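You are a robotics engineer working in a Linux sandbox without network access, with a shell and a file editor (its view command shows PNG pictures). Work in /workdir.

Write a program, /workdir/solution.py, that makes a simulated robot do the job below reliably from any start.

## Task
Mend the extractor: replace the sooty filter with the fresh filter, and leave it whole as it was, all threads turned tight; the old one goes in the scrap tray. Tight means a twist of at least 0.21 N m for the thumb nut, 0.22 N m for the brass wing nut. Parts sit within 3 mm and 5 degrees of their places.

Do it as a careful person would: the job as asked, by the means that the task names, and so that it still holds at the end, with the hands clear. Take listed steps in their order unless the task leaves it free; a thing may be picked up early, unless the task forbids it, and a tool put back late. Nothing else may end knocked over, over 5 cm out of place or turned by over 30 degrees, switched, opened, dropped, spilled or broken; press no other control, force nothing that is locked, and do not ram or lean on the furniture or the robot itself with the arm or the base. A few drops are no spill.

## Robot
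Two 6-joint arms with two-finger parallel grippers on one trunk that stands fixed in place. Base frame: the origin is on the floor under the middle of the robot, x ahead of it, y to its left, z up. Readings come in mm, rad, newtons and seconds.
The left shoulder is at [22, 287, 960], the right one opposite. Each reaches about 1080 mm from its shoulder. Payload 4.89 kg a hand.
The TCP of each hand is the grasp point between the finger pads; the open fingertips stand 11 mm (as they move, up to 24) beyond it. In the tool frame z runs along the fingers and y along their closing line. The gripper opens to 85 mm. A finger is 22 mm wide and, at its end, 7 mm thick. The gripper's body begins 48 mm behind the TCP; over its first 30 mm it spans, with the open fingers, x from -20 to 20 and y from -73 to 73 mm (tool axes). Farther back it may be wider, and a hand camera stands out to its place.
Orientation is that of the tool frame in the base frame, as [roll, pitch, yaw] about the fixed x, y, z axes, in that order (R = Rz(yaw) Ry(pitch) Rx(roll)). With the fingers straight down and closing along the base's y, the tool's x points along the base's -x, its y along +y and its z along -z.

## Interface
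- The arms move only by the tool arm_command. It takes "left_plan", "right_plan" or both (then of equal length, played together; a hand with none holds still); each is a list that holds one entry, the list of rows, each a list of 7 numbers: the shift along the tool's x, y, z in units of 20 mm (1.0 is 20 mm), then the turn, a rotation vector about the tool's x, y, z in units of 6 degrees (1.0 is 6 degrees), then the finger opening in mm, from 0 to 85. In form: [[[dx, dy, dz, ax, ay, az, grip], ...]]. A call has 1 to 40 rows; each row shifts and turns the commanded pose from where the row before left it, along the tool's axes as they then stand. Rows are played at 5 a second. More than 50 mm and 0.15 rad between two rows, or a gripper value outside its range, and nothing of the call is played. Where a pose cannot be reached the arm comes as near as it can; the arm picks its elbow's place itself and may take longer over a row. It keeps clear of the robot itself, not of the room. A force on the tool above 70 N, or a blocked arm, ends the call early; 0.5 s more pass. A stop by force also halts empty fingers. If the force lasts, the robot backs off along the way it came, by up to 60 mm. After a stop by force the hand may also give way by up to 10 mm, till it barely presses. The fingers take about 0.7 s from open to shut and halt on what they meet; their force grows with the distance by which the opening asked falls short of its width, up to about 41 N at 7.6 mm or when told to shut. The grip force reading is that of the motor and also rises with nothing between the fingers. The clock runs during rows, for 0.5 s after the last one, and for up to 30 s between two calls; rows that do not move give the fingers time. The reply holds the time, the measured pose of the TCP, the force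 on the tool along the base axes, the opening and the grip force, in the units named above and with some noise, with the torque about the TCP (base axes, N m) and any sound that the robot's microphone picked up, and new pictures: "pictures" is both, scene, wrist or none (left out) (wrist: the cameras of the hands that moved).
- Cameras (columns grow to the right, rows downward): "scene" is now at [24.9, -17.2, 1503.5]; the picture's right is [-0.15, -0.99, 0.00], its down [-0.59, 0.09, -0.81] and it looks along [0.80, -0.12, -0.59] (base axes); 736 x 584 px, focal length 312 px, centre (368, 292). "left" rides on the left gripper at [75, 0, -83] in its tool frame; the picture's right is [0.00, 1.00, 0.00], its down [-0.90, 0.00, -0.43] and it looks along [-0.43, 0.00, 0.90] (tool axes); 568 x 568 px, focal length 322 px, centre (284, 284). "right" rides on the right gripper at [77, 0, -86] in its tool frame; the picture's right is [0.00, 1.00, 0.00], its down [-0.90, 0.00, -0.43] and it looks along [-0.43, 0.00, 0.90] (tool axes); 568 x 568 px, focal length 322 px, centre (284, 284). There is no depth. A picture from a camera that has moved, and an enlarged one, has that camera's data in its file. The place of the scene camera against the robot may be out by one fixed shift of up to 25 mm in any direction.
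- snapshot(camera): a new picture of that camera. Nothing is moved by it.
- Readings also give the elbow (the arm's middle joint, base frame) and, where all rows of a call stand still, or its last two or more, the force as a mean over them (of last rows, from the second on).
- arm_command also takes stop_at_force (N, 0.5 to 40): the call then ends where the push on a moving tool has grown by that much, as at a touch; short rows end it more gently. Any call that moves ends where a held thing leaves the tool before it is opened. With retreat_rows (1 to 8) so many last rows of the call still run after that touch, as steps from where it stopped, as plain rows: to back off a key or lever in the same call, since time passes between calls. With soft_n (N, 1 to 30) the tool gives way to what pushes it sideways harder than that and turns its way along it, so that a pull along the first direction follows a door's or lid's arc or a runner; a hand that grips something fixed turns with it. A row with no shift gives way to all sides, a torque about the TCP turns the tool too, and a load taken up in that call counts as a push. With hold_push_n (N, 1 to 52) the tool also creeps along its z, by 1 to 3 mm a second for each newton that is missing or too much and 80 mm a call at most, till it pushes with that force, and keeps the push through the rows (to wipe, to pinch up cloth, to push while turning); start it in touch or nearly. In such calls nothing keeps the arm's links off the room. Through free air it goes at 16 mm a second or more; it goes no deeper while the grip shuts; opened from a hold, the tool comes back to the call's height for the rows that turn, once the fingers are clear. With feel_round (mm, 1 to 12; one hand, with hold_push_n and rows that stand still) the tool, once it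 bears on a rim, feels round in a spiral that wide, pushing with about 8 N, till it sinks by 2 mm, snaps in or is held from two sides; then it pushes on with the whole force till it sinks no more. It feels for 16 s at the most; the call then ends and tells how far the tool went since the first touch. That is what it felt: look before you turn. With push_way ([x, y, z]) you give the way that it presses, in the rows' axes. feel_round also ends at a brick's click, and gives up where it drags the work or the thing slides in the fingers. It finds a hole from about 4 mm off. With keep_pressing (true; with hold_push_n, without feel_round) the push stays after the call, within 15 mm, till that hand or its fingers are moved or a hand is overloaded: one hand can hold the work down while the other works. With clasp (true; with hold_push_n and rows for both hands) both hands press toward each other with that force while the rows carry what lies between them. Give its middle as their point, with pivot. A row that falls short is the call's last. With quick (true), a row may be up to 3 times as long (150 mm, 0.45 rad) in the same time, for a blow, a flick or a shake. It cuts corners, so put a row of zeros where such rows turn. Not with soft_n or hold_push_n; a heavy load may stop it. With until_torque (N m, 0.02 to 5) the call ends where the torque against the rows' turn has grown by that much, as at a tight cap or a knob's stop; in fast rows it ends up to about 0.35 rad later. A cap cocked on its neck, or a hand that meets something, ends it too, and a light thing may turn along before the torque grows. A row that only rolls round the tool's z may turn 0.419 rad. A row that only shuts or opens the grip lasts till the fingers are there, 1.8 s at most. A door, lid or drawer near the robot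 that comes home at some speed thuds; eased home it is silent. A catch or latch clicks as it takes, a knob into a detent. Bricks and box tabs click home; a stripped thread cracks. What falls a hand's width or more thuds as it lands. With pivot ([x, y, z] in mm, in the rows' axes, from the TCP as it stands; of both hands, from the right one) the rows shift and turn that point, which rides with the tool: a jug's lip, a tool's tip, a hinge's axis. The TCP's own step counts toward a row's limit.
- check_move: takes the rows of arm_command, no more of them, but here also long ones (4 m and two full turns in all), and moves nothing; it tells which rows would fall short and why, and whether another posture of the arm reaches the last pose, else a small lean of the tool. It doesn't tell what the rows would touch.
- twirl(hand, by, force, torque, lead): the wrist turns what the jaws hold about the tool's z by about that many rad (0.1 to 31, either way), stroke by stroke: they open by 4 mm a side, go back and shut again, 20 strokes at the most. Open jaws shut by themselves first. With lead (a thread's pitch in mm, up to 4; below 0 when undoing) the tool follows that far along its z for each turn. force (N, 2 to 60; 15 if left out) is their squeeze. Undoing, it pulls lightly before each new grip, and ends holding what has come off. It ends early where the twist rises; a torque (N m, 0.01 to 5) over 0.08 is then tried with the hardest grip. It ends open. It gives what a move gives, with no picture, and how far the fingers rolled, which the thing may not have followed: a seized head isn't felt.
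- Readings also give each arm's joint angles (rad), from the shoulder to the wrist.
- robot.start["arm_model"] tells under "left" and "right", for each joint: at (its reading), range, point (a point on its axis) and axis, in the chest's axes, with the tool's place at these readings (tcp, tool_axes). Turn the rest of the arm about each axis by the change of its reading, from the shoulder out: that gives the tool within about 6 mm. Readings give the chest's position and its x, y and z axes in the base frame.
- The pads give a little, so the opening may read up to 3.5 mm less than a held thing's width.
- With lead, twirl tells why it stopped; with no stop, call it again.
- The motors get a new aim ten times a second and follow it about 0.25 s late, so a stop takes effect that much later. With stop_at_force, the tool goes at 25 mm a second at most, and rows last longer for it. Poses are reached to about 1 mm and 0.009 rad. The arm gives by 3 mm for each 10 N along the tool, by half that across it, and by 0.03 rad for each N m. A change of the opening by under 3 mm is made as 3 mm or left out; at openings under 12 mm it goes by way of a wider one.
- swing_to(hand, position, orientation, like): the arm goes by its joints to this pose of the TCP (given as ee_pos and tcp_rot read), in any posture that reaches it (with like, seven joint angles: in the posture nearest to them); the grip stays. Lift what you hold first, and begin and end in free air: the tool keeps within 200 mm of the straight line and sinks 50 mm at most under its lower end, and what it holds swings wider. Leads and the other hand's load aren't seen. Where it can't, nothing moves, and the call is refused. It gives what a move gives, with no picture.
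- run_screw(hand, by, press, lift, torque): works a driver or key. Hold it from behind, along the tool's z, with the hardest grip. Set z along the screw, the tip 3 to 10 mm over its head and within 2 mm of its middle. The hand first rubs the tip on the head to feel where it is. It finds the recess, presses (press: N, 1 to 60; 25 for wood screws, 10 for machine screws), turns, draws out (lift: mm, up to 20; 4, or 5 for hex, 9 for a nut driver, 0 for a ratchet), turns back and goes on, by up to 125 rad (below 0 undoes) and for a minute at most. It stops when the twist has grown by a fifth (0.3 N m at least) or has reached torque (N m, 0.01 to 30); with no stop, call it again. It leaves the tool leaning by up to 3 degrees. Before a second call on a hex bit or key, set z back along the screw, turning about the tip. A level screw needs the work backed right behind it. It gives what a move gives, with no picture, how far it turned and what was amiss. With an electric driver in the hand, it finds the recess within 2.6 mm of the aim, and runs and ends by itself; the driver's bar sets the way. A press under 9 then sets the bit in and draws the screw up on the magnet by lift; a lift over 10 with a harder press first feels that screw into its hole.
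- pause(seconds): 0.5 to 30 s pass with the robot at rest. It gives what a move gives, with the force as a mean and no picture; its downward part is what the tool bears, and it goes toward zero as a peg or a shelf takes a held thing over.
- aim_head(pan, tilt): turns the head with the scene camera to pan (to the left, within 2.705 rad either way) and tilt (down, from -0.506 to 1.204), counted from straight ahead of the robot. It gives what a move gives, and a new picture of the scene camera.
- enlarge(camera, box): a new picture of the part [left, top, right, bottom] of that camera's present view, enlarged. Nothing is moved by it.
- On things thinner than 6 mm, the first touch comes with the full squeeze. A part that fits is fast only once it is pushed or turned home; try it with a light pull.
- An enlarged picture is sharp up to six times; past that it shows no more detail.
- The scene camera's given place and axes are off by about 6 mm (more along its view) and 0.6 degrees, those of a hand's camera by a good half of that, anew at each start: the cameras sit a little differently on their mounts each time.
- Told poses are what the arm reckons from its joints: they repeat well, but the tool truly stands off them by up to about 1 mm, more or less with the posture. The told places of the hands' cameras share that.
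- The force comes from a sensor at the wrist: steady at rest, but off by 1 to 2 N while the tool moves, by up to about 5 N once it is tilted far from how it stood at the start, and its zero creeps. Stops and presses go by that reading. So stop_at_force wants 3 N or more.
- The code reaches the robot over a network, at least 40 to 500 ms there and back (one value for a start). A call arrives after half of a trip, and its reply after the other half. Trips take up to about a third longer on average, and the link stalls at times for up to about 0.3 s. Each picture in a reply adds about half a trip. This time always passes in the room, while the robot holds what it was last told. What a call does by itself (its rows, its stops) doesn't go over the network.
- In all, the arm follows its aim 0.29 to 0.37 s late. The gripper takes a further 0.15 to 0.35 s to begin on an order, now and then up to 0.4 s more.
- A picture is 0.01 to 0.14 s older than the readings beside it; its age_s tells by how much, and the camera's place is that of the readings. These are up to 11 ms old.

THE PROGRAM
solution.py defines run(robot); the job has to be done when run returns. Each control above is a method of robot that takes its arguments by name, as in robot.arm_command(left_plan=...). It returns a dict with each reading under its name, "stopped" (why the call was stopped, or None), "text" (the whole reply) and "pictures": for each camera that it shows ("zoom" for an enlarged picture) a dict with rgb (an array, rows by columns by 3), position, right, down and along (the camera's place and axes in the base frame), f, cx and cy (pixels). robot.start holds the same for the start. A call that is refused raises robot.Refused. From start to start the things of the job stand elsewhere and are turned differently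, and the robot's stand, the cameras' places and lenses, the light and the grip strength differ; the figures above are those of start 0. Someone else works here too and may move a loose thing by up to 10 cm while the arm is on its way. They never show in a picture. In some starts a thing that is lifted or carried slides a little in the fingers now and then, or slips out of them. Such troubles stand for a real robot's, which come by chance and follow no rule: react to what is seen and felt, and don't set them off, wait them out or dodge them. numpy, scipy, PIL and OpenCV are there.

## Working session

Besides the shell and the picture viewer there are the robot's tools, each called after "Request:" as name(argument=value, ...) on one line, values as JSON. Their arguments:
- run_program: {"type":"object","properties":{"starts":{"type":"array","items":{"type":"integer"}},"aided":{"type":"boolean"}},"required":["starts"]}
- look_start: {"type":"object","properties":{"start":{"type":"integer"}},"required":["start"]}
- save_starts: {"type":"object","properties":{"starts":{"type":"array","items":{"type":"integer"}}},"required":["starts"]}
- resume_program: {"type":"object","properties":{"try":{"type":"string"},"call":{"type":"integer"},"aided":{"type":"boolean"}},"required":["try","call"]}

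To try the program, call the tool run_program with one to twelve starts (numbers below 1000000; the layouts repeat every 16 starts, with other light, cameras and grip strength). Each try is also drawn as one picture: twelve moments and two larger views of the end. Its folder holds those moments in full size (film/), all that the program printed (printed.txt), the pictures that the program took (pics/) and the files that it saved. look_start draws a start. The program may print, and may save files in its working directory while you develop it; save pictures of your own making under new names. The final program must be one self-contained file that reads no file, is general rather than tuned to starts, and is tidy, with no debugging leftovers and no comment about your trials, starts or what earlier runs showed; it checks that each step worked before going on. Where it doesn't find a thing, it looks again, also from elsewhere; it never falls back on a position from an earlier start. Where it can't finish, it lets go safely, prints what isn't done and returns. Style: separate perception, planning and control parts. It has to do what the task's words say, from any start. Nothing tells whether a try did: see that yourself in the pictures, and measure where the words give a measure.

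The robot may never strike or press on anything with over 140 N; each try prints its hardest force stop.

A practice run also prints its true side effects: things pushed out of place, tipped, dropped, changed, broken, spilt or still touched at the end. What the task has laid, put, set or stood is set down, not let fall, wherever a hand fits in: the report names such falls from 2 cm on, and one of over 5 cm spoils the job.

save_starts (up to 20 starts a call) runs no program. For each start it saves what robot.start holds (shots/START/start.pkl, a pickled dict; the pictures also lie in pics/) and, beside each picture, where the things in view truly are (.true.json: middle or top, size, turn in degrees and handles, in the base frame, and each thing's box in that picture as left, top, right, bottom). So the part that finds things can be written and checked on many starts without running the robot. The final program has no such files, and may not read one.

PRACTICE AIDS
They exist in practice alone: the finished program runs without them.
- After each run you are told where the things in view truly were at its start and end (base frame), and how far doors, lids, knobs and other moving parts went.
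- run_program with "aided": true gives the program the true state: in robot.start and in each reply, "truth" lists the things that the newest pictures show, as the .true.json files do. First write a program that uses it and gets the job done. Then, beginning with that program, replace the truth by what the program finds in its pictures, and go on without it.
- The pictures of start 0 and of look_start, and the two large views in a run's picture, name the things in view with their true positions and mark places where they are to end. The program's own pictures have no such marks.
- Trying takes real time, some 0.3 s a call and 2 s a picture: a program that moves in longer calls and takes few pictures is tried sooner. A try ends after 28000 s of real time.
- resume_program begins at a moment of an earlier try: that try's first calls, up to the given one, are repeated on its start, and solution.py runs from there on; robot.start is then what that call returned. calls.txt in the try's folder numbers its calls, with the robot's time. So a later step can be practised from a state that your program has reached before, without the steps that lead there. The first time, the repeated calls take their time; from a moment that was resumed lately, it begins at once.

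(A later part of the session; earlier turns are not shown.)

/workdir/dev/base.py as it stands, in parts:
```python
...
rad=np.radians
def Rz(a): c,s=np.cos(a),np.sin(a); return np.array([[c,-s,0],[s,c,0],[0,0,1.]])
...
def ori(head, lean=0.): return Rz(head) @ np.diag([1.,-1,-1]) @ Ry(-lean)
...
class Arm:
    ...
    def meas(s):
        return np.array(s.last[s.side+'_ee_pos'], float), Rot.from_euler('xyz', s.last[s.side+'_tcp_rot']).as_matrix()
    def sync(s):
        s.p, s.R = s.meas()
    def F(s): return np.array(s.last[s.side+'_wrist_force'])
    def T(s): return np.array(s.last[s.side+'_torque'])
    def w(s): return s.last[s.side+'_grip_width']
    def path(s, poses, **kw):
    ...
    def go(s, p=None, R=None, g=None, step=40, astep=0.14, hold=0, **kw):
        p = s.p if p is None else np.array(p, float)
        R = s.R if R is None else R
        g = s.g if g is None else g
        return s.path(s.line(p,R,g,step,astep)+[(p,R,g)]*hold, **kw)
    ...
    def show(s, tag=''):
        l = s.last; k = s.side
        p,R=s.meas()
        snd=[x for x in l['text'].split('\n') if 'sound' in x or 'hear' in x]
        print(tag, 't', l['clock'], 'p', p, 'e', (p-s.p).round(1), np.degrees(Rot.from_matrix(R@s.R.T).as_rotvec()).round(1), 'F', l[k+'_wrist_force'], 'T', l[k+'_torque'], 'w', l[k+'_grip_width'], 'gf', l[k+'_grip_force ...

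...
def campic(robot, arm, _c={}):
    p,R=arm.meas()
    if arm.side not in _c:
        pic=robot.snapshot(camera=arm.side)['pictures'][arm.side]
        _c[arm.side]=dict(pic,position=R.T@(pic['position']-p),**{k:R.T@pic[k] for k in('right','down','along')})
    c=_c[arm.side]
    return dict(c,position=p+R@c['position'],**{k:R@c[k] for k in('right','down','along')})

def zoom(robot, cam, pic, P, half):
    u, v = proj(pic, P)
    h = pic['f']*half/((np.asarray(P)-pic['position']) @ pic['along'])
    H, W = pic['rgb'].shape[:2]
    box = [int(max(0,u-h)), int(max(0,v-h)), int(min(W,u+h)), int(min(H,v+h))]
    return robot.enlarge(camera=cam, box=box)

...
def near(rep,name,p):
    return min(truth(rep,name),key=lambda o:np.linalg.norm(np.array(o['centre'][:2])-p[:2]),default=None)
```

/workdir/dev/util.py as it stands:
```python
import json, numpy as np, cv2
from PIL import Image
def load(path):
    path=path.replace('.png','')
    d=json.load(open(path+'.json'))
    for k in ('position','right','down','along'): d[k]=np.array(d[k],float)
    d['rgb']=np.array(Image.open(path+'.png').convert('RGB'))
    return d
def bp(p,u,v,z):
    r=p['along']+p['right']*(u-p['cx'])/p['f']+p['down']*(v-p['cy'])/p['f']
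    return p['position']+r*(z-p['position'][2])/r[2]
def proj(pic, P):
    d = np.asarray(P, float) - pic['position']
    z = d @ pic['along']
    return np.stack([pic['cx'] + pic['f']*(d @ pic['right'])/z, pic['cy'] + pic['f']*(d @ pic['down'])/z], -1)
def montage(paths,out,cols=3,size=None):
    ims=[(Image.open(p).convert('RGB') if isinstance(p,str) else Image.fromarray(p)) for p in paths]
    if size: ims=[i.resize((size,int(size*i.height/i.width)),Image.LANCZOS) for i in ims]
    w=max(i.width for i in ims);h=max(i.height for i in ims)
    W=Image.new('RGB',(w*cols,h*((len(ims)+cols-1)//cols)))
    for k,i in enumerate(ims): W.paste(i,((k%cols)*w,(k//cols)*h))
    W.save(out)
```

Request:
resume_program(try="012_start7", call=181, aided=true)

```text
start 7: the program ran to its end; ended at 368 s after 31 calls; force stops 0; side effects: fume wing1 is still touched; picture: runs/022_start7/film.png
truly, at the start (base frame, mm): fresh filter middle [742.0, -46.0, 942.0], turned -119.0 degrees; intake cowl middle [769.0, 104.0, 1062.0], turned -45.0 degrees; brass wing nut middle [710.0, 162.0, 990.0], turned -45.0 degrees; brass wing nut middle [827.0, 45.0, 990.0], turned -45.0 degrees; fume scrap top [617.0, 256.0, 904.0], turned -45.0 degrees
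truly, at the end (base frame, mm): fresh filter middle [742.0, -46.0, 942.0], turned -119.0 degrees; intake cowl middle [770.0, 99.0, 1062.0], turned -46.0 degrees; brass wing nut middle [713.0, 159.0, 990.0], turned -46.0 degrees; brass wing nut middle [827.0, 39.0, 998.0], turned -47.0 degrees; fume scrap top [617.0, 256.0, 904.0], turned -45.0 degrees; extractor housing middle [770.0, 99.0, 995.0], turned -46.0 degrees; left workbench drawer middle [789.0, -18.0, 778.0], slid to 0.0 (shut 0.0, open 415.0); ear defenders middle [1039.0, 191.0, 941.0], turned 45.0 degrees; yellow plug middle [988.0, -215.0, 907.0], turned 45.0 degrees; green plug middle [953.0, -251.0, 907.0], turned 45.0 degrees; scrap tray middle [617.0, 256.0, 915.0], turned -45.0 degrees; red plug middle [925.0, -293.0, 907.0], turned 45.0 degrees; leaflet middle [856.0, 396.0, 1020.0], turned -45.0 degrees; blue plug middle [882.0, -321.0, 907.0], turned 45.0 degrees
truly, parts that move: left workbench drawer slides from 0 (shut) to 415 (open) mm: 0 at the start, 0 to 0 on the way, 0 at the end
(0, 0) [  0.    0.2 -14.8] [ -0.1  -0.1 -28.3] [ 1.4 -0.5  0.1]
(1, 0) [  1.    0.5 -14.9] [  0.5   0.4 -27.9] [ 0.6 -0.4  1.6]
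(-1.4, 0.4) [ -0.7   0.5 -14.9] [ -0.4   0.3 -22.4] [ 0.5 -0.1 -0.1]
   feel 5.8 [  0.   -0.3 -28. ] [1.7 1.6 0.1] ): it sank and bears again, or is held from two side 36.0 
(0, 1.5) [  0.2   1.6 -15.3] [ -0.1   0.5 -22.3] [ 0.   0.3 -0.6]
   feel 5.9 [  0.2   0.1 -28. ] [ 2.5  1.6 -0.3] ): it sank and bears again, or is held from two side 35.5 
(0, -1.5) [  0.   -1.4 -14.8] [ -0.1  -1.9 -21.4] [ 0.7 -0.4  1.1]
   feel 6.6 [ -0.1   0.1 -27.7] [0.5 0.5 0.4] ): it sank and bears again, or is held from two side 35.5 
(2, 0) [  1.8  -0.2 -15.5] [  1.7  -0.1 -20.9] [ 0.4 -0.1  1. ]
   feel 6.7 [  0.    0.4 -27.8] [ 0.4 -0.3  0.8] ): it sank and bears again, or is held from two side 35.5 
(-2, 0) [ -2.1   0.  -15.2] [ -2.1  -0.3 -21.1] [ 0.3 -0.2  1. ]
   feel 5.4 [ -0.4   0.2 -27.5] [ 0.1 -0.6  0.5] ): it sank and bears again, or is held from two side 35.2 
(-1.4, 0.4) [ -1.1   0.7 -15.7] [ -1.1   0.7 -15.7] [0. 0. 0.]
   feel 7.0 [  0.5  -2.6 -27.8] [ 1.6 -5.4 -1.3] ): it sank and bears again, or is held from two side 16.0 
[827.0, 39.0, 998.0] -47.0 0
```

```bash
cd /workdir; cat > dev/e16.py <<'E'
def run(robot):
    import builtins; pr=builtins.print
    builtins.print=lambda *a,**k: None if a and isinstance(a[0],str) and a[0]=='STOP' else pr(*a,**k)
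    L = Arm(robot,'left'); L.g=0
    Z=np.array([0,0,1.]); Q=ori(rad(160),rad(30)); c=np.array([767.0,101.7,1142.9]); ax=np.array([770,100.3,1142.9])
    sc=robot.snapshot(camera='scene')['pictures']['scene']
    L.go(c+Z*40,Q,step=10); zoom(robot,'scene',sc,[711,160,995],25); zoom(robot,'scene',sc,[828,40,995],25)
    for k,d in enumerate([(0,0,0),(1.5,0,0),(0,-2,0),(3,0,0),(0,3,0),(0,0,1),(0,0,-2),(-2,0,1)]):
        R=Rz(rad(d[2])); p=ax+R@(c-ax)+[d[0],d[1],0]; Q1=R@Q
        L.sync(); L.go(c+Z*40,step=5); L.go(p+Z*24,Q1,hold=1); q=L.meas()[0]; F0=L.F(); t=L.last['clock']
        L.go(p-Z*3,step=2,stop_at_force=5)
        q1=L.meas()[0]; print(d,(q-c).round(1),(q1-c).round(1),(L.F()-F0).round(1))
        if q1[2]-c[2]>6:
            L.last=robot.arm_command(left_plan=[[[0,0,0,0,0,0,0]]*2],hold_push_n=6,feel_round=6,push_way=[float(x) for x in Q1.T@-Z]); q2=L.meas()[0]
            print('   feel',round(L.last['clock']-t,1),(q2-c).round(1),(L.F()-F0).round(1),str(L.last['stopped'])[28:80],L.w(),L.last['text'].split('head pan')[1][20:] if not L.last['stopped'] else '')
            L.sync(); r=zoom(robot,'scene',sc,[770,100,1020],110); print('   ',[(o['centre'],o['yaw'],o['tilt']) for o in r['truth'] if o['name'] in('intake cowl','extractor housing')])
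E
cat dev/base.py dev/e16.py > solution.py
```

```text
(no output)
```

Request:
resume_program(try="013_start7", call=233, aided=true)

```text
start 7: the program ran to its end; ended at 567 s after 42 calls; force stops 0; side effects: fume wing1 on the floor; fume cowl is still touched; picture: runs/023_start7/film.png
truly, at the start (base frame, mm): fresh filter middle [742.0, -46.0, 942.0], turned -119.0 degrees; intake cowl middle [769.0, 104.0, 1062.0], turned -45.0 degrees; brass wing nut middle [710.0, 162.0, 990.0], turned -45.0 degrees; brass wing nut middle [827.0, 45.0, 990.0], turned -45.0 degrees; fume scrap top [617.0, 256.0, 904.0], turned -45.0 degrees
truly, at the end (base frame, mm): fresh filter middle [742.0, -46.0, 942.0], turned -119.0 degrees; intake cowl middle [767.0, 100.0, 1063.0], turned -46.0 degrees; brass wing nut middle [564.0, 101.0, 910.0], turned 7.0 degrees; fume scrap top [617.0, 256.0, 904.0], turned -45.0 degrees; extractor housing middle [770.0, 100.0, 995.0], turned -46.0 degrees; scrap tray middle [617.0, 256.0, 915.0], turned -45.0 degrees; leaflet middle [856.0, 396.0, 1020.0], turned -45.0 degrees; ear defenders middle [1039.0, 191.0, 941.0], turned 45.0 degrees; left workbench drawer middle [789.0, -18.0, 778.0], slid to 0.0 (shut 0.0, open 415.0)
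truly, parts that move: left workbench drawer slides from 0 (shut) to 415 (open) mm: 0 at the start, 0 to 0 on the way, 0 at the end
(0, 0, 0) [ 0.5 -0.4 24.4] [ 0.  -0.3  0.2] [ 0.5 -0.5  1.4]
(1.5, 0, 0) [ 1.7  0.2 23.8] [ 1.8  0.2 17.3] [ 0.1 -0.2  0.5]
   feel 20.4 [ 0.5 -0.1  0.8] [-4.1 -2.3  4.7]  50.8 7]
    [([770.0, 101.0, 1062.0], -47.0, 0), ([770.0, 100.0, 995.0], -46.0, 0)]
(0, -2, 0) [ 1.5 -1.5 22. ] [ 2.  -1.3 18.7] [-1.   0.5  1.9]
   feel 7.2 [-0.1 -2.4  0.7] [-0.8  1.3  2.8] : it sank and bears again, or is held from two sides 50.8 
    [([770.0, 99.0, 1062.0], -46.0, 0), ([770.0, 100.0, 995.0], -46.0, 0)]
(3, 0, 0) [ 3.3  0.2 23.9] [ 3.2 -0.2 18.5] [0.3 0.2 1.6]
   feel 14.1 [ 1.8 -0.9  0.5] [ 0.  -0.6  2.8] : it sank and bears again, or is held from two sides 50.8 
    [([771.0, 100.0, 1062.0], -46.0, 0), ([770.0, 100.0, 995.0], -46.0, 0)]
(0, 3, 0) [-0.1  2.7 24. ] [ 0.3  3.3 18.7] [-1.3 -0.6  2.1]
   feel 9.5 [-0.1 -0.2  0.4] [-1.6  0.4  2.8] : it sank and bears again, or is held from two sides 50.8 
    [([769.0, 101.0, 1062.0], -46.0, 0), ([770.0, 100.0, 995.0], -46.0, 0)]
(0, 0, 1) [ 0.5 -0.4 24.1] [ 0.3  0.1 17.3] [-0.2 -0.7  0. ]
   feel 11.4 [-0.4 -1.2  0.5] [-1.1 -0.1  2.3] : it sank and bears again, or is held from two sides 50.8 
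    [([769.0, 100.0, 1062.0], -46.0, 0), ([770.0, 100.0, 995.0], -46.0, 0)]
(0, 0, -2) [-0.1 -0.2 23.4] [-0.2 -0.4 17.6] [-0.7  0.4  1.7]
   feel 7.7 [-0.1 -0.9  0.5] [-0.2  1.3  1.9] : it sank and bears again, or is held from two sides 50.8 
    [([769.0, 101.0, 1062.0], -46.0, 0), ([770.0, 100.0, 995.0], -46.0, 0)]
(-2, 0, 1) [-1.8  0.3 23.7] [-1.6 -0.1 18.4] [-1.1  0.5  0.8]
   feel 11.0 [-2.8 -1.7  1.4] [0.4 1.3 2.1] : it sank and bears again, or is held from two sides 50.8 
    [([767.0, 100.0, 1063.0], -46.0, 1), ([770.0, 100.0, 995.0], -46.0, 0)]
```

```bash
cd /workdir; cat runs/023_start7/printed.txt | cut -c1-250;  python -c "
import sys,glob; sys.path.insert(0,'dev')
from util import *
fs=sorted(glob.glob('runs/023_start7/pics/*zoom.png'))
fs=[f for f in fs if int(f.split('/')[-1][:3])>=275][:6]
print(fs)
montage(fs,'pics/m.png',size=480,cols=3)"
```

```text
(0, 0, 0) [ 0.5 -0.4 24.4] [ 0.  -0.3  0.2] [ 0.5 -0.5  1.4]
(1.5, 0, 0) [ 1.7  0.2 23.8] [ 1.8  0.2 17.3] [ 0.1 -0.2  0.5]
   feel 20.4 [ 0.5 -0.1  0.8] [-4.1 -2.3  4.7]  50.8 7]
    [([770.0, 101.0, 1062.0], -47.0, 0), ([770.0, 100.0, 995.0], -46.0, 0)]
(0, -2, 0) [ 1.5 -1.5 22. ] [ 2.  -1.3 18.7] [-1.   0.5  1.9]
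   feel 7.2 [-0.1 -2.4  0.7] [-0.8  1.3  2.8] : it sank and bears again, or is held from two sides 50.8 
    [([770.0, 99.0, 1062.0], -46.0, 0), ([770.0, 100.0, 995.0], -46.0, 0)]
(3, 0, 0) [ 3.3  0.2 23.9] [ 3.2 -0.2 18.5] [0.3 0.2 1.6]
   feel 14.1 [ 1.8 -0.9  0.5] [ 0.  -0.6  2.8] : it sank and bears again, or is held from two sides 50.8 
    [([771.0, 100.0, 1062.0], -46.0, 0), ([770.0, 100.0, 995.0], -46.0, 0)]
(0, 3, 0) [-0.1  2.7 24. ] [ 0.3  3.3 18.7] [-1.3 -0.6  2.1]
   feel 9.5 [-0.1 -0.2  0.4] [-1.6  0.4  2.8] : it sank and bears again, or is held from two sides 50.8 
    [([769.0, 101.0, 1062.0], -46.0, 0), ([770.0, 100.0, 995.0], -46.0, 0)]
(0, 0, 1) [ 0.5 -0.4 24.1] [ 0.3  0.1 17.3] [-0.2 -0.7  0. ]
   feel 11.4 [-0.4 -1.2  0.5] [-1.1 -0.1  2.3] : it sank and bears again, or is held from two sides 50.8 
    [([769.0, 100.0, 1062.0], -46.0, 0), ([770.0, 100.0, 995.0], -46.0, 0)]
(0, 0, -2) [-0.1 -0.2 23.4] [-0.2 -0.4 17.6] [-0.7  0.4  1.7]
   feel 7.7 [-0.1 -0.9  0.5] [-0.2  1.3  1.9] : it sank and bears again, or is held from two sides 50.8 
    [([769.0, 101.0, 1062.0], -46.0, 0), ([770.0, 100.0, 995.0], -46.0, 0)]
(-2, 0, 1) [-1.8  0.3 23.7] [-1.6 -0.1 18.4] [-1.1  0.5  0.8]
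   feel 11.0 [-2.8 -1.7  1.4] [0.4 1.3 2.1] : it sank and bears again, or is held from two sides 50.8 
    [([767.0, 100.0, 1063.0], -46.0, 1), ([770.0, 100.0, 995.0], -46.0, 0)]
['runs/023_start7/pics/279_zoom.png', 'runs/023_start7/pics/280_zoom.png', 'runs/023_start7/pics/289_zoom.png', 'runs/023_start7/pics/294_zoom.png', 'runs/023_start7/pics/300_zoom.png', 'runs/023_start7/pics/305_zoom.png']
```

View /workdir/pics/m.png

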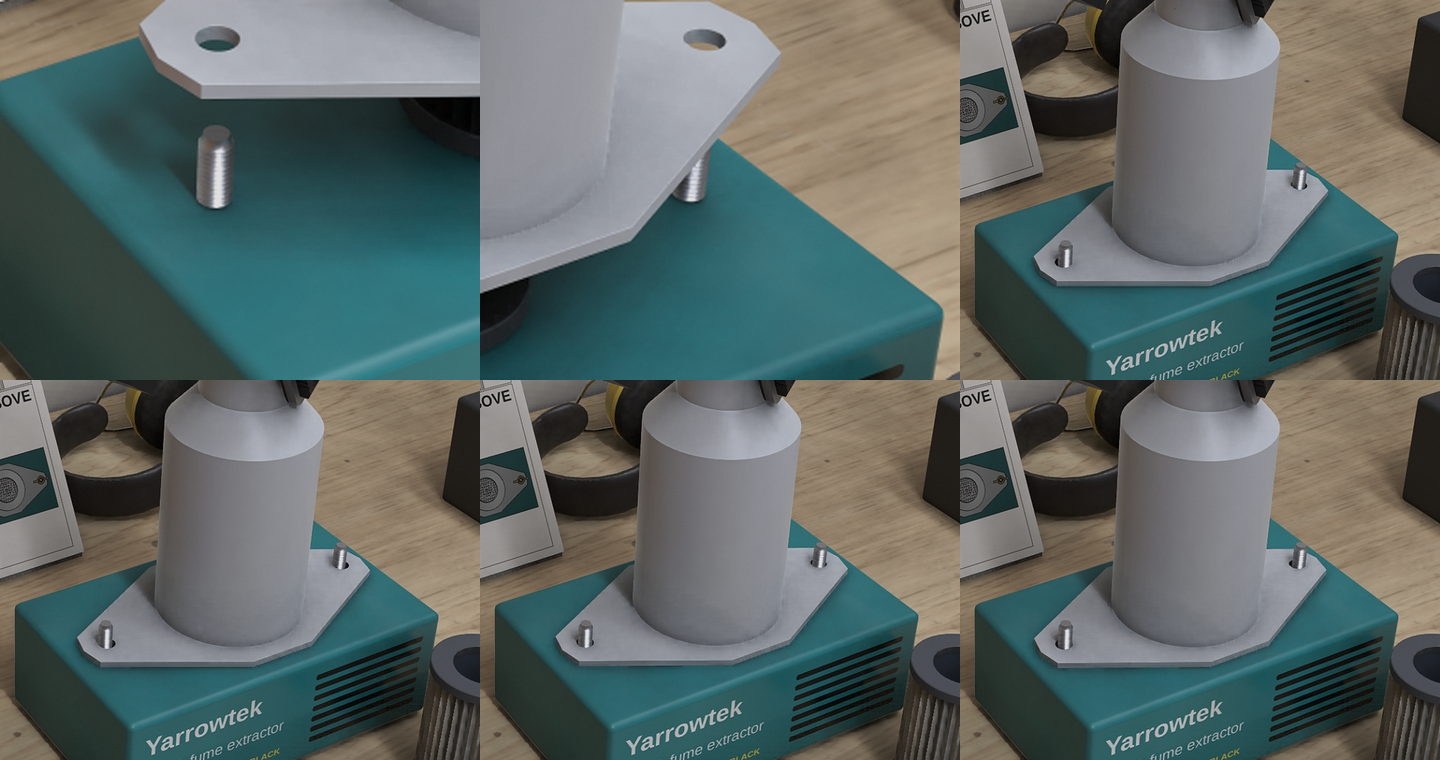

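```bash
cd /workdir; cat > dev/e17.py <<'E'
def run(robot):
    import builtins; pr=builtins.print
    builtins.print=lambda *a,**k: None if a and isinstance(a[0],str) and a[0]=='STOP' else pr(*a,**k)
    R = Arm(robot,'right'); R.g=0
    Z=np.array([0,0,1.]); p0,Q=R.meas(); c=p0+[-1.1,-1.4,0]
    R.go(c-Z*15,Q,hold=1); R.go(c-Z*32,step=2,stop_at_force=4); R.show(); R.go(g=46)
    n=np.array([828.0,40.2,0]); out=-45; t=rad(55)
    lo,W=-24,58
    def pose(x,dz=0):
        az=rad(out+lo-x); Q=ori(az+np.pi,-t); s0=min(11*np.cos(t),3/np.tan(t))
        return np.array([n[0]+s0*np.cos(az),n[1]+s0*np.sin(az),983+dz])-Q@[-11,0,24.4],Q
    def arc(a,b,g,dz=0,dz2=None,st=8):
        dz2=dz if dz2 is None else dz2
        k=max(1,int(np.ceil(abs(b-a)/st)))
        return [(*pose(a+(b-a)*i/k,dz+(dz2-dz)*i/k),g) for i in range(1,k+1)]
    def look():
        r=zoom(robot,'right',campic(robot,R),n+[0,0,996],30); o=near(r,'brass wing nut',n); return (-o['yaw']+(out+lo+90))%180,o['centre'][2]-990.5,o['yaw']
    cur=0; tot=0
    beta,h,_=look()
    for i in range(45):
        b=(beta+18)%180-18
        if b<=15: x=0
        elif b<=35: x=b-15
        elif b<=112: x=0
        else: x=b-112
        dz=max(0,6-tot/360*1.5)
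        R.path(arc(cur,x,46,dz)+[(*pose(x,dz),0)]); w0=R.w(); T0=R.T()[2]
        r=R.path(arc(x,W,0,dz,dz-0.3,st=8 if tot<1600 else 4),until_torque=0.2); cur=W; w1=R.w(); F1=R.F();T1=R.T()[2]
        if r['stopped']: break
        R.path([(*pose(W,dz),46)])
        b2,h,yaw=look(); tot+=(b2-beta+30)%180-30
        if i%3==0 or i<4: print(i,'beta %.0f x %.0f alpha %.0f -> %.0f'%(b,x,b-x,(b2-W+18)%180-18),'w',w0,w1,T0,F1,T1,'h',h,yaw,'turns %.2f'%(tot/360))
        beta=b2
    x=(out+lo+180-np.degrees(np.arctan2(R.R[1,0],R.R[0,0])))%360; print('stop',i,tot/360,x,R.w(),T0,T1,look())
    for k in range(8):
        x+=4
        if x>W+3: break
        R.go(*pose(x),hold=2); print(x,R.T()[2],R.F(),R.w(),look())
    R.go(g=46,hold=2); print(R.T(),look())
E
cat dev/base.py dev/e17.py > solution.py
```

```text
(no output)
```

Request:
resume_program(try="012_start7", call=181, aided=true)

```text
start 7: the program ran to its end; ended at 604 s after 158 calls; force stops 0; side effects: none; picture: runs/024_start7/film.png
truly, at the start (base frame, mm): fresh filter middle [742.0, -46.0, 942.0], turned -119.0 degrees; intake cowl middle [769.0, 104.0, 1062.0], turned -45.0 degrees; brass wing nut middle [710.0, 162.0, 990.0], turned -45.0 degrees; brass wing nut middle [827.0, 45.0, 990.0], turned -45.0 degrees; fume scrap top [617.0, 256.0, 904.0], turned -45.0 degrees
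truly, at the end (base frame, mm): fresh filter middle [742.0, -46.0, 942.0], turned -119.0 degrees; intake cowl middle [772.0, 98.0, 1062.0], turned -46.0 degrees; brass wing nut middle [714.0, 158.0, 990.0], turned -46.0 degrees; brass wing nut middle [829.0, 38.0, 991.0], turned 33.0 degrees; fume scrap top [617.0, 256.0, 904.0], turned -45.0 degrees; extractor housing middle [772.0, 98.0, 995.0], turned -46.0 degrees; left workbench drawer middle [789.0, -18.0, 778.0], slid to 0.0 (shut 0.0, open 415.0); ear defenders middle [1039.0, 191.0, 941.0], turned 45.0 degrees; scrap tray middle [617.0, 256.0, 915.0], turned -45.0 degrees; leaflet middle [856.0, 396.0, 1020.0], turned -45.0 degrees; blue plug middle [882.0, -321.0, 907.0], turned 45.0 degrees
truly, parts that move: left workbench drawer slides from 0 (shut) to 415 (open) mm: 0 at the start, 0 to 0 on the way, 0 at the end
 t 306.8 p [ 831.7   29.  1015.9] e [0. 0. 0.] [0. 0. 0.] F [0.6, -0.3, -0.8] T [0.18, 0.08, 0.0] w 36.0 gf 32.1
0 beta 12 x 0 alpha 12 -> 13 w 36.0 36.0 -0.05 [ 4.7  2.5 -3.2] 0.02 h 7.5 -50.0 turns 0.16
1 beta 71 x 0 alpha 71 -> 71 w 16.0 16.0 -0.18 [ 5.9  2.1 -3. ] -0.01 h 7.5 -108.0 turns 0.33
2 beta 129 x 17 alpha 112 -> 110 w 16.0 16.0 -0.09 [ 2.2  0.1 -2.9] -0.04 h 6.5 -147.0 turns 0.43
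3 beta -12 x 0 alpha -12 -> -14 w 36.0 36.0 -0.17 [ 7.4  3.1 -3.1] 0.05 h 6.5 157.0 turns 0.59
6 beta -12 x 0 alpha -12 -> -14 w 36.0 36.0 -0.24 [ 6.7  2.9 -1.4] 0.02 h 6.5 -23.0 turns 1.09
9 beta -12 x 0 alpha -12 -> -15 w 35.5 35.5 -0.28 [ 7.8  2.9 -3.2] -0.02 h 5.5 158.0 turns 1.59
12 beta -12 x 0 alpha -12 -> -15 w 35.5 35.5 -0.22 [ 8.5  1.8 -1.6] -0.05 h 4.5 -22.0 turns 2.09
15 beta -12 x 0 alpha -12 -> -13 w 36.0 36.0 -0.19 [ 9.1  2.  -2. ] -0.08 h 4.5 156.0 turns 2.59
18 beta -12 x 0 alpha -12 -> -14 w 36.0 36.0 -0.11 [ 6.4  1.9 -3.3] 0.02 h 3.5 -23.0 turns 3.09
21 beta -12 x 0 alpha -12 -> -13 w 36.0 35.5 -0.13 [10.6  2.4 -2.2] -0.06 h 2.5 156.0 turns 3.59
24 beta -12 x 0 alpha -12 -> -13 w 36.0 36.0 -0.12 [11.7  2.8 -0.6] 0.01 h 2.5 -24.0 turns 4.09
27 beta -12 x 0 alpha -12 -> -13 w 36.0 36.0 -0.11 [10.1  1.5 -2.8] -0.1 h 1.5 156.0 turns 4.59
30 beta -12 x 0 alpha -12 -> -12 w 36.0 36.0 -0.22 [11.5  1.8 -0.4] -0.06 h 1.5 -25.0 turns 5.09
33 beta -11 x 0 alpha -11 -> -12 w 36.0 36.0 -0.14 [12.   1.8 -0.5] 0.02 h 0.5 155.0 turns 5.59
36 beta -12 x 0 alpha -12 -> 110 w 36.0 15.5 -0.09 [ 4.5 -5.9 -1.2] -0.04 h 0.5 33.0 turns 5.93
stop 37 5.933333333333334 58.230587068451165 15.5 -0.09 0.01 (168.0, 0.5, 33.0)
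[ 0.26 -0.02  0.06] (168.0, 0.5, 33.0)
```

```bash
cd /workdir; cat runs/024_start7/printed.txt | cut -c1-250 | head -12
```

```text
 t 306.8 p [ 831.7   29.  1015.9] e [0. 0. 0.] [0. 0. 0.] F [0.6, -0.3, -0.8] T [0.18, 0.08, 0.0] w 36.0 gf 32.1
0 beta 12 x 0 alpha 12 -> 13 w 36.0 36.0 -0.05 [ 4.7  2.5 -3.2] 0.02 h 7.5 -50.0 turns 0.16
1 beta 71 x 0 alpha 71 -> 71 w 16.0 16.0 -0.18 [ 5.9  2.1 -3. ] -0.01 h 7.5 -108.0 turns 0.33
2 beta 129 x 17 alpha 112 -> 110 w 16.0 16.0 -0.09 [ 2.2  0.1 -2.9] -0.04 h 6.5 -147.0 turns 0.43
3 beta -12 x 0 alpha -12 -> -14 w 36.0 36.0 -0.17 [ 7.4  3.1 -3.1] 0.05 h 6.5 157.0 turns 0.59
6 beta -12 x 0 alpha -12 -> -14 w 36.0 36.0 -0.24 [ 6.7  2.9 -1.4] 0.02 h 6.5 -23.0 turns 1.09
9 beta -12 x 0 alpha -12 -> -15 w 35.5 35.5 -0.28 [ 7.8  2.9 -3.2] -0.02 h 5.5 158.0 turns 1.59
12 beta -12 x 0 alpha -12 -> -15 w 35.5 35.5 -0.22 [ 8.5  1.8 -1.6] -0.05 h 4.5 -22.0 turns 2.09
15 beta -12 x 0 alpha -12 -> -13 w 36.0 36.0 -0.19 [ 9.1  2.  -2. ] -0.08 h 4.5 156.0 turns 2.59
18 beta -12 x 0 alpha -12 -> -14 w 36.0 36.0 -0.11 [ 6.4  1.9 -3.3] 0.02 h 3.5 -23.0 turns 3.09
21 beta -12 x 0 alpha -12 -> -13 w 36.0 35.5 -0.13 [10.6  2.4 -2.2] -0.06 h 2.5 156.0 turns 3.59
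24 beta -12 x 0 alpha -12 -> -13 w 36.0 36.0 -0.12 [11.7  2.8 -0.6] 0.01 h 2.5 -24.0 turns 4.09
```

```bash
cd /workdir; cat > dev/col.py <<'E'
import sys; sys.path.insert(0,'dev')
from util import *
import json
a=np.array([1,-1,0])/2**.5; b=np.array([1,1,0])/2**.5
def med(pic,P,r=2):
    uv=np.round(proj(pic,np.atleast_2d(P))).astype(int); H,W=pic['rgb'].shape[:2]
    v=[pic['rgb'][y-r:y+r+1,x-r:x+r+1].reshape(-1,3) for x,y in uv if r<=x<W-r and r<=y<H-r]
    return np.median(np.vstack(v),0) if v else np.full(3,np.nan)
def f(c): return '(%3.0f %5.2f %5.2f)'%(c[1],np.log((c[0]+4)/(c[1]+4)),np.log((c[2]+4)/(c[1]+4)))
for n in range(16):
    tr=json.load(open(f'shots/{n}/pics/000_scene.true.json')); tr=tr['things'] if isinstance(tr,dict) else tr
    c=np.array([o for o in tr if o['name']=='intake cowl'][0]['centre'])*[1,1,0]
    s=f'{n:2d}'
    for cam in('scene','left'):
        pic=load(f'shots/{n}/pics/000_{cam}')
        s+=' | wood'+f(med(pic,[c+a*x+b*y+[0,0,900] for x in(-250,-200,-150) for y in(-130,-180,-220)]))+' cowl'+f(med(pic,[c+[0,0,z] for z in(1060,1080)]))+' teal'+f(med(pic,[c-a*108+b*y+[0,0,935] for y in(-20,0)]))
        if cam=='scene': s+=' red'+f(med(pic,c-a*200+[0,0,904]))
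    print(s)
E
python dev/col.py; python -c "
import sys; sys.path.insert(0,'dev')
from util import *
montage([f'shots/{n}/pics/000_{c}.png' for n in (0,4,7,9,11,14) for c in ('left','right')],'pics/m.png',size=340,cols=4)"
```

```text
 0 | wood(197  0.09 -0.15) cowl(172 -0.01  0.04) teal( 68 -0.04 -0.14) red( 72  0.78 -0.03) | wood(224  0.10 -0.18) cowl( 44  0.06 -0.02) teal( 73 -0.39 -0.14)
 1 | wood(167  0.09 -0.20) cowl(120  0.01 -0.01) teal( 89  0.10 -0.24) red( 63  0.82 -0.13) | wood(244  0.04 -0.18) cowl(178 -0.01 -0.04) teal( 77 -0.41 -0.15)
 2 | wood(181  0.09 -0.16) cowl(144 -0.01  0.01) teal( 61 -0.30 -0.11) red( 65  0.83 -0.06) | wood(203  0.04 -0.15) cowl( 41  0.00 -0.07) teal( 60 -0.40 -0.15)
 3 | wood(170  0.08 -0.18) cowl(162 -0.01  0.01) teal( 60 -0.32 -0.13) red( 65  0.84 -0.09) | wood(187  0.07 -0.15) cowl( 35  0.00  0.00) teal( 61 -0.49 -0.11)
 4 | wood(215  0.06 -0.14) cowl(190 -0.04  0.05) teal( 70 -0.33 -0.11) red( 84  0.74 -0.03) | wood(227  0.05 -0.13) cowl(222 -0.02  0.02) teal( 82 -0.43 -0.10)
 5 | wood(198  0.07 -0.16) cowl(124  0.01 -0.01) teal( 27  0.94 -0.12) red( 72  0.87 -0.08) | wood(202  0.05 -0.12) cowl( 33  0.01  0.00) teal( 49 -0.47 -0.04)
 6 | wood(170  0.10 -0.20) cowl(152 -0.01 -0.02) teal( 52 -0.39 -0.15) red( 62  0.79 -0.10) | wood(189  0.14 -0.21) cowl(157  0.06 -0.06) teal( 54 -0.33 -0.18)
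 7 | wood(139  0.12 -0.17) cowl(131  0.00  0.04) teal( 47 -0.27 -0.13) red( 50  0.82 -0.06) | wood(169  0.09 -0.14) cowl(149  0.00  0.02) teal( 55 -0.41 -0.09)
 8 | wood(205  0.07 -0.12) cowl(188 -0.04  0.07) teal( 68 -0.34 -0.07) red( 81  0.79 -0.01) | wood(176  0.05 -0.12) cowl(174 -0.05  0.05) teal( 61 -0.46 -0.08)
 9 | wood(172  0.15 -0.24) cowl(119  0.08 -0.08) teal( 64 -0.22 -0.20) red( 64  0.88 -0.18) | wood(197  0.11 -0.19) cowl( 48  0.08 -0.08) teal( 67 -0.33 -0.15)
10 | wood(205  0.07 -0.15) cowl(166 -0.01  0.01) teal( 63 -0.28 -0.13) red( 77  0.73 -0.05) | wood(255  0.00 -0.01) cowl(216  0.01  0.01) teal( 97 -0.33 -0.08)
11 | wood(149  0.04 -0.10) cowl(148 -0.08  0.10) teal( 52 -0.39 -0.03) red( 55  0.78  0.00) | wood(160  0.13 -0.12) cowl(164  0.03  0.06) teal( 57 -0.40 -0.09)
12 | wood(188  0.07 -0.17) cowl(110  0.02 -0.04) teal( 93  0.00 -0.19) red( 76  0.77 -0.09) | wood(203  0.15 -0.20) cowl(134  0.11 -0.10) teal( 64 -0.34 -0.17)
13 | wood(183  0.11 -0.17) cowl( 95  0.10 -0.06) teal( 68  0.04 -0.17) red( 72  0.84 -0.10) | wood(205  0.08 -0.17) cowl( 50  0.05 -0.06) teal( 64 -0.36 -0.13)
14 | wood(220  0.04 -0.13) cowl(220 -0.06  0.05) teal( 79 -0.36 -0.09) red( 81  0.71 -0.04) | wood(206  0.06 -0.13) cowl(158 -0.00  0.02) teal( 67 -0.38 -0.10)
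15 | wood(168  0.09 -0.18) cowl(146 -0.02  0.00) teal( 51 -0.29 -0.16) red( 59  0.83 -0.07) | wood(203  0.07 -0.15) cowl(132  0.03 -0.03) teal( 60 -0.40 -0.13)
```

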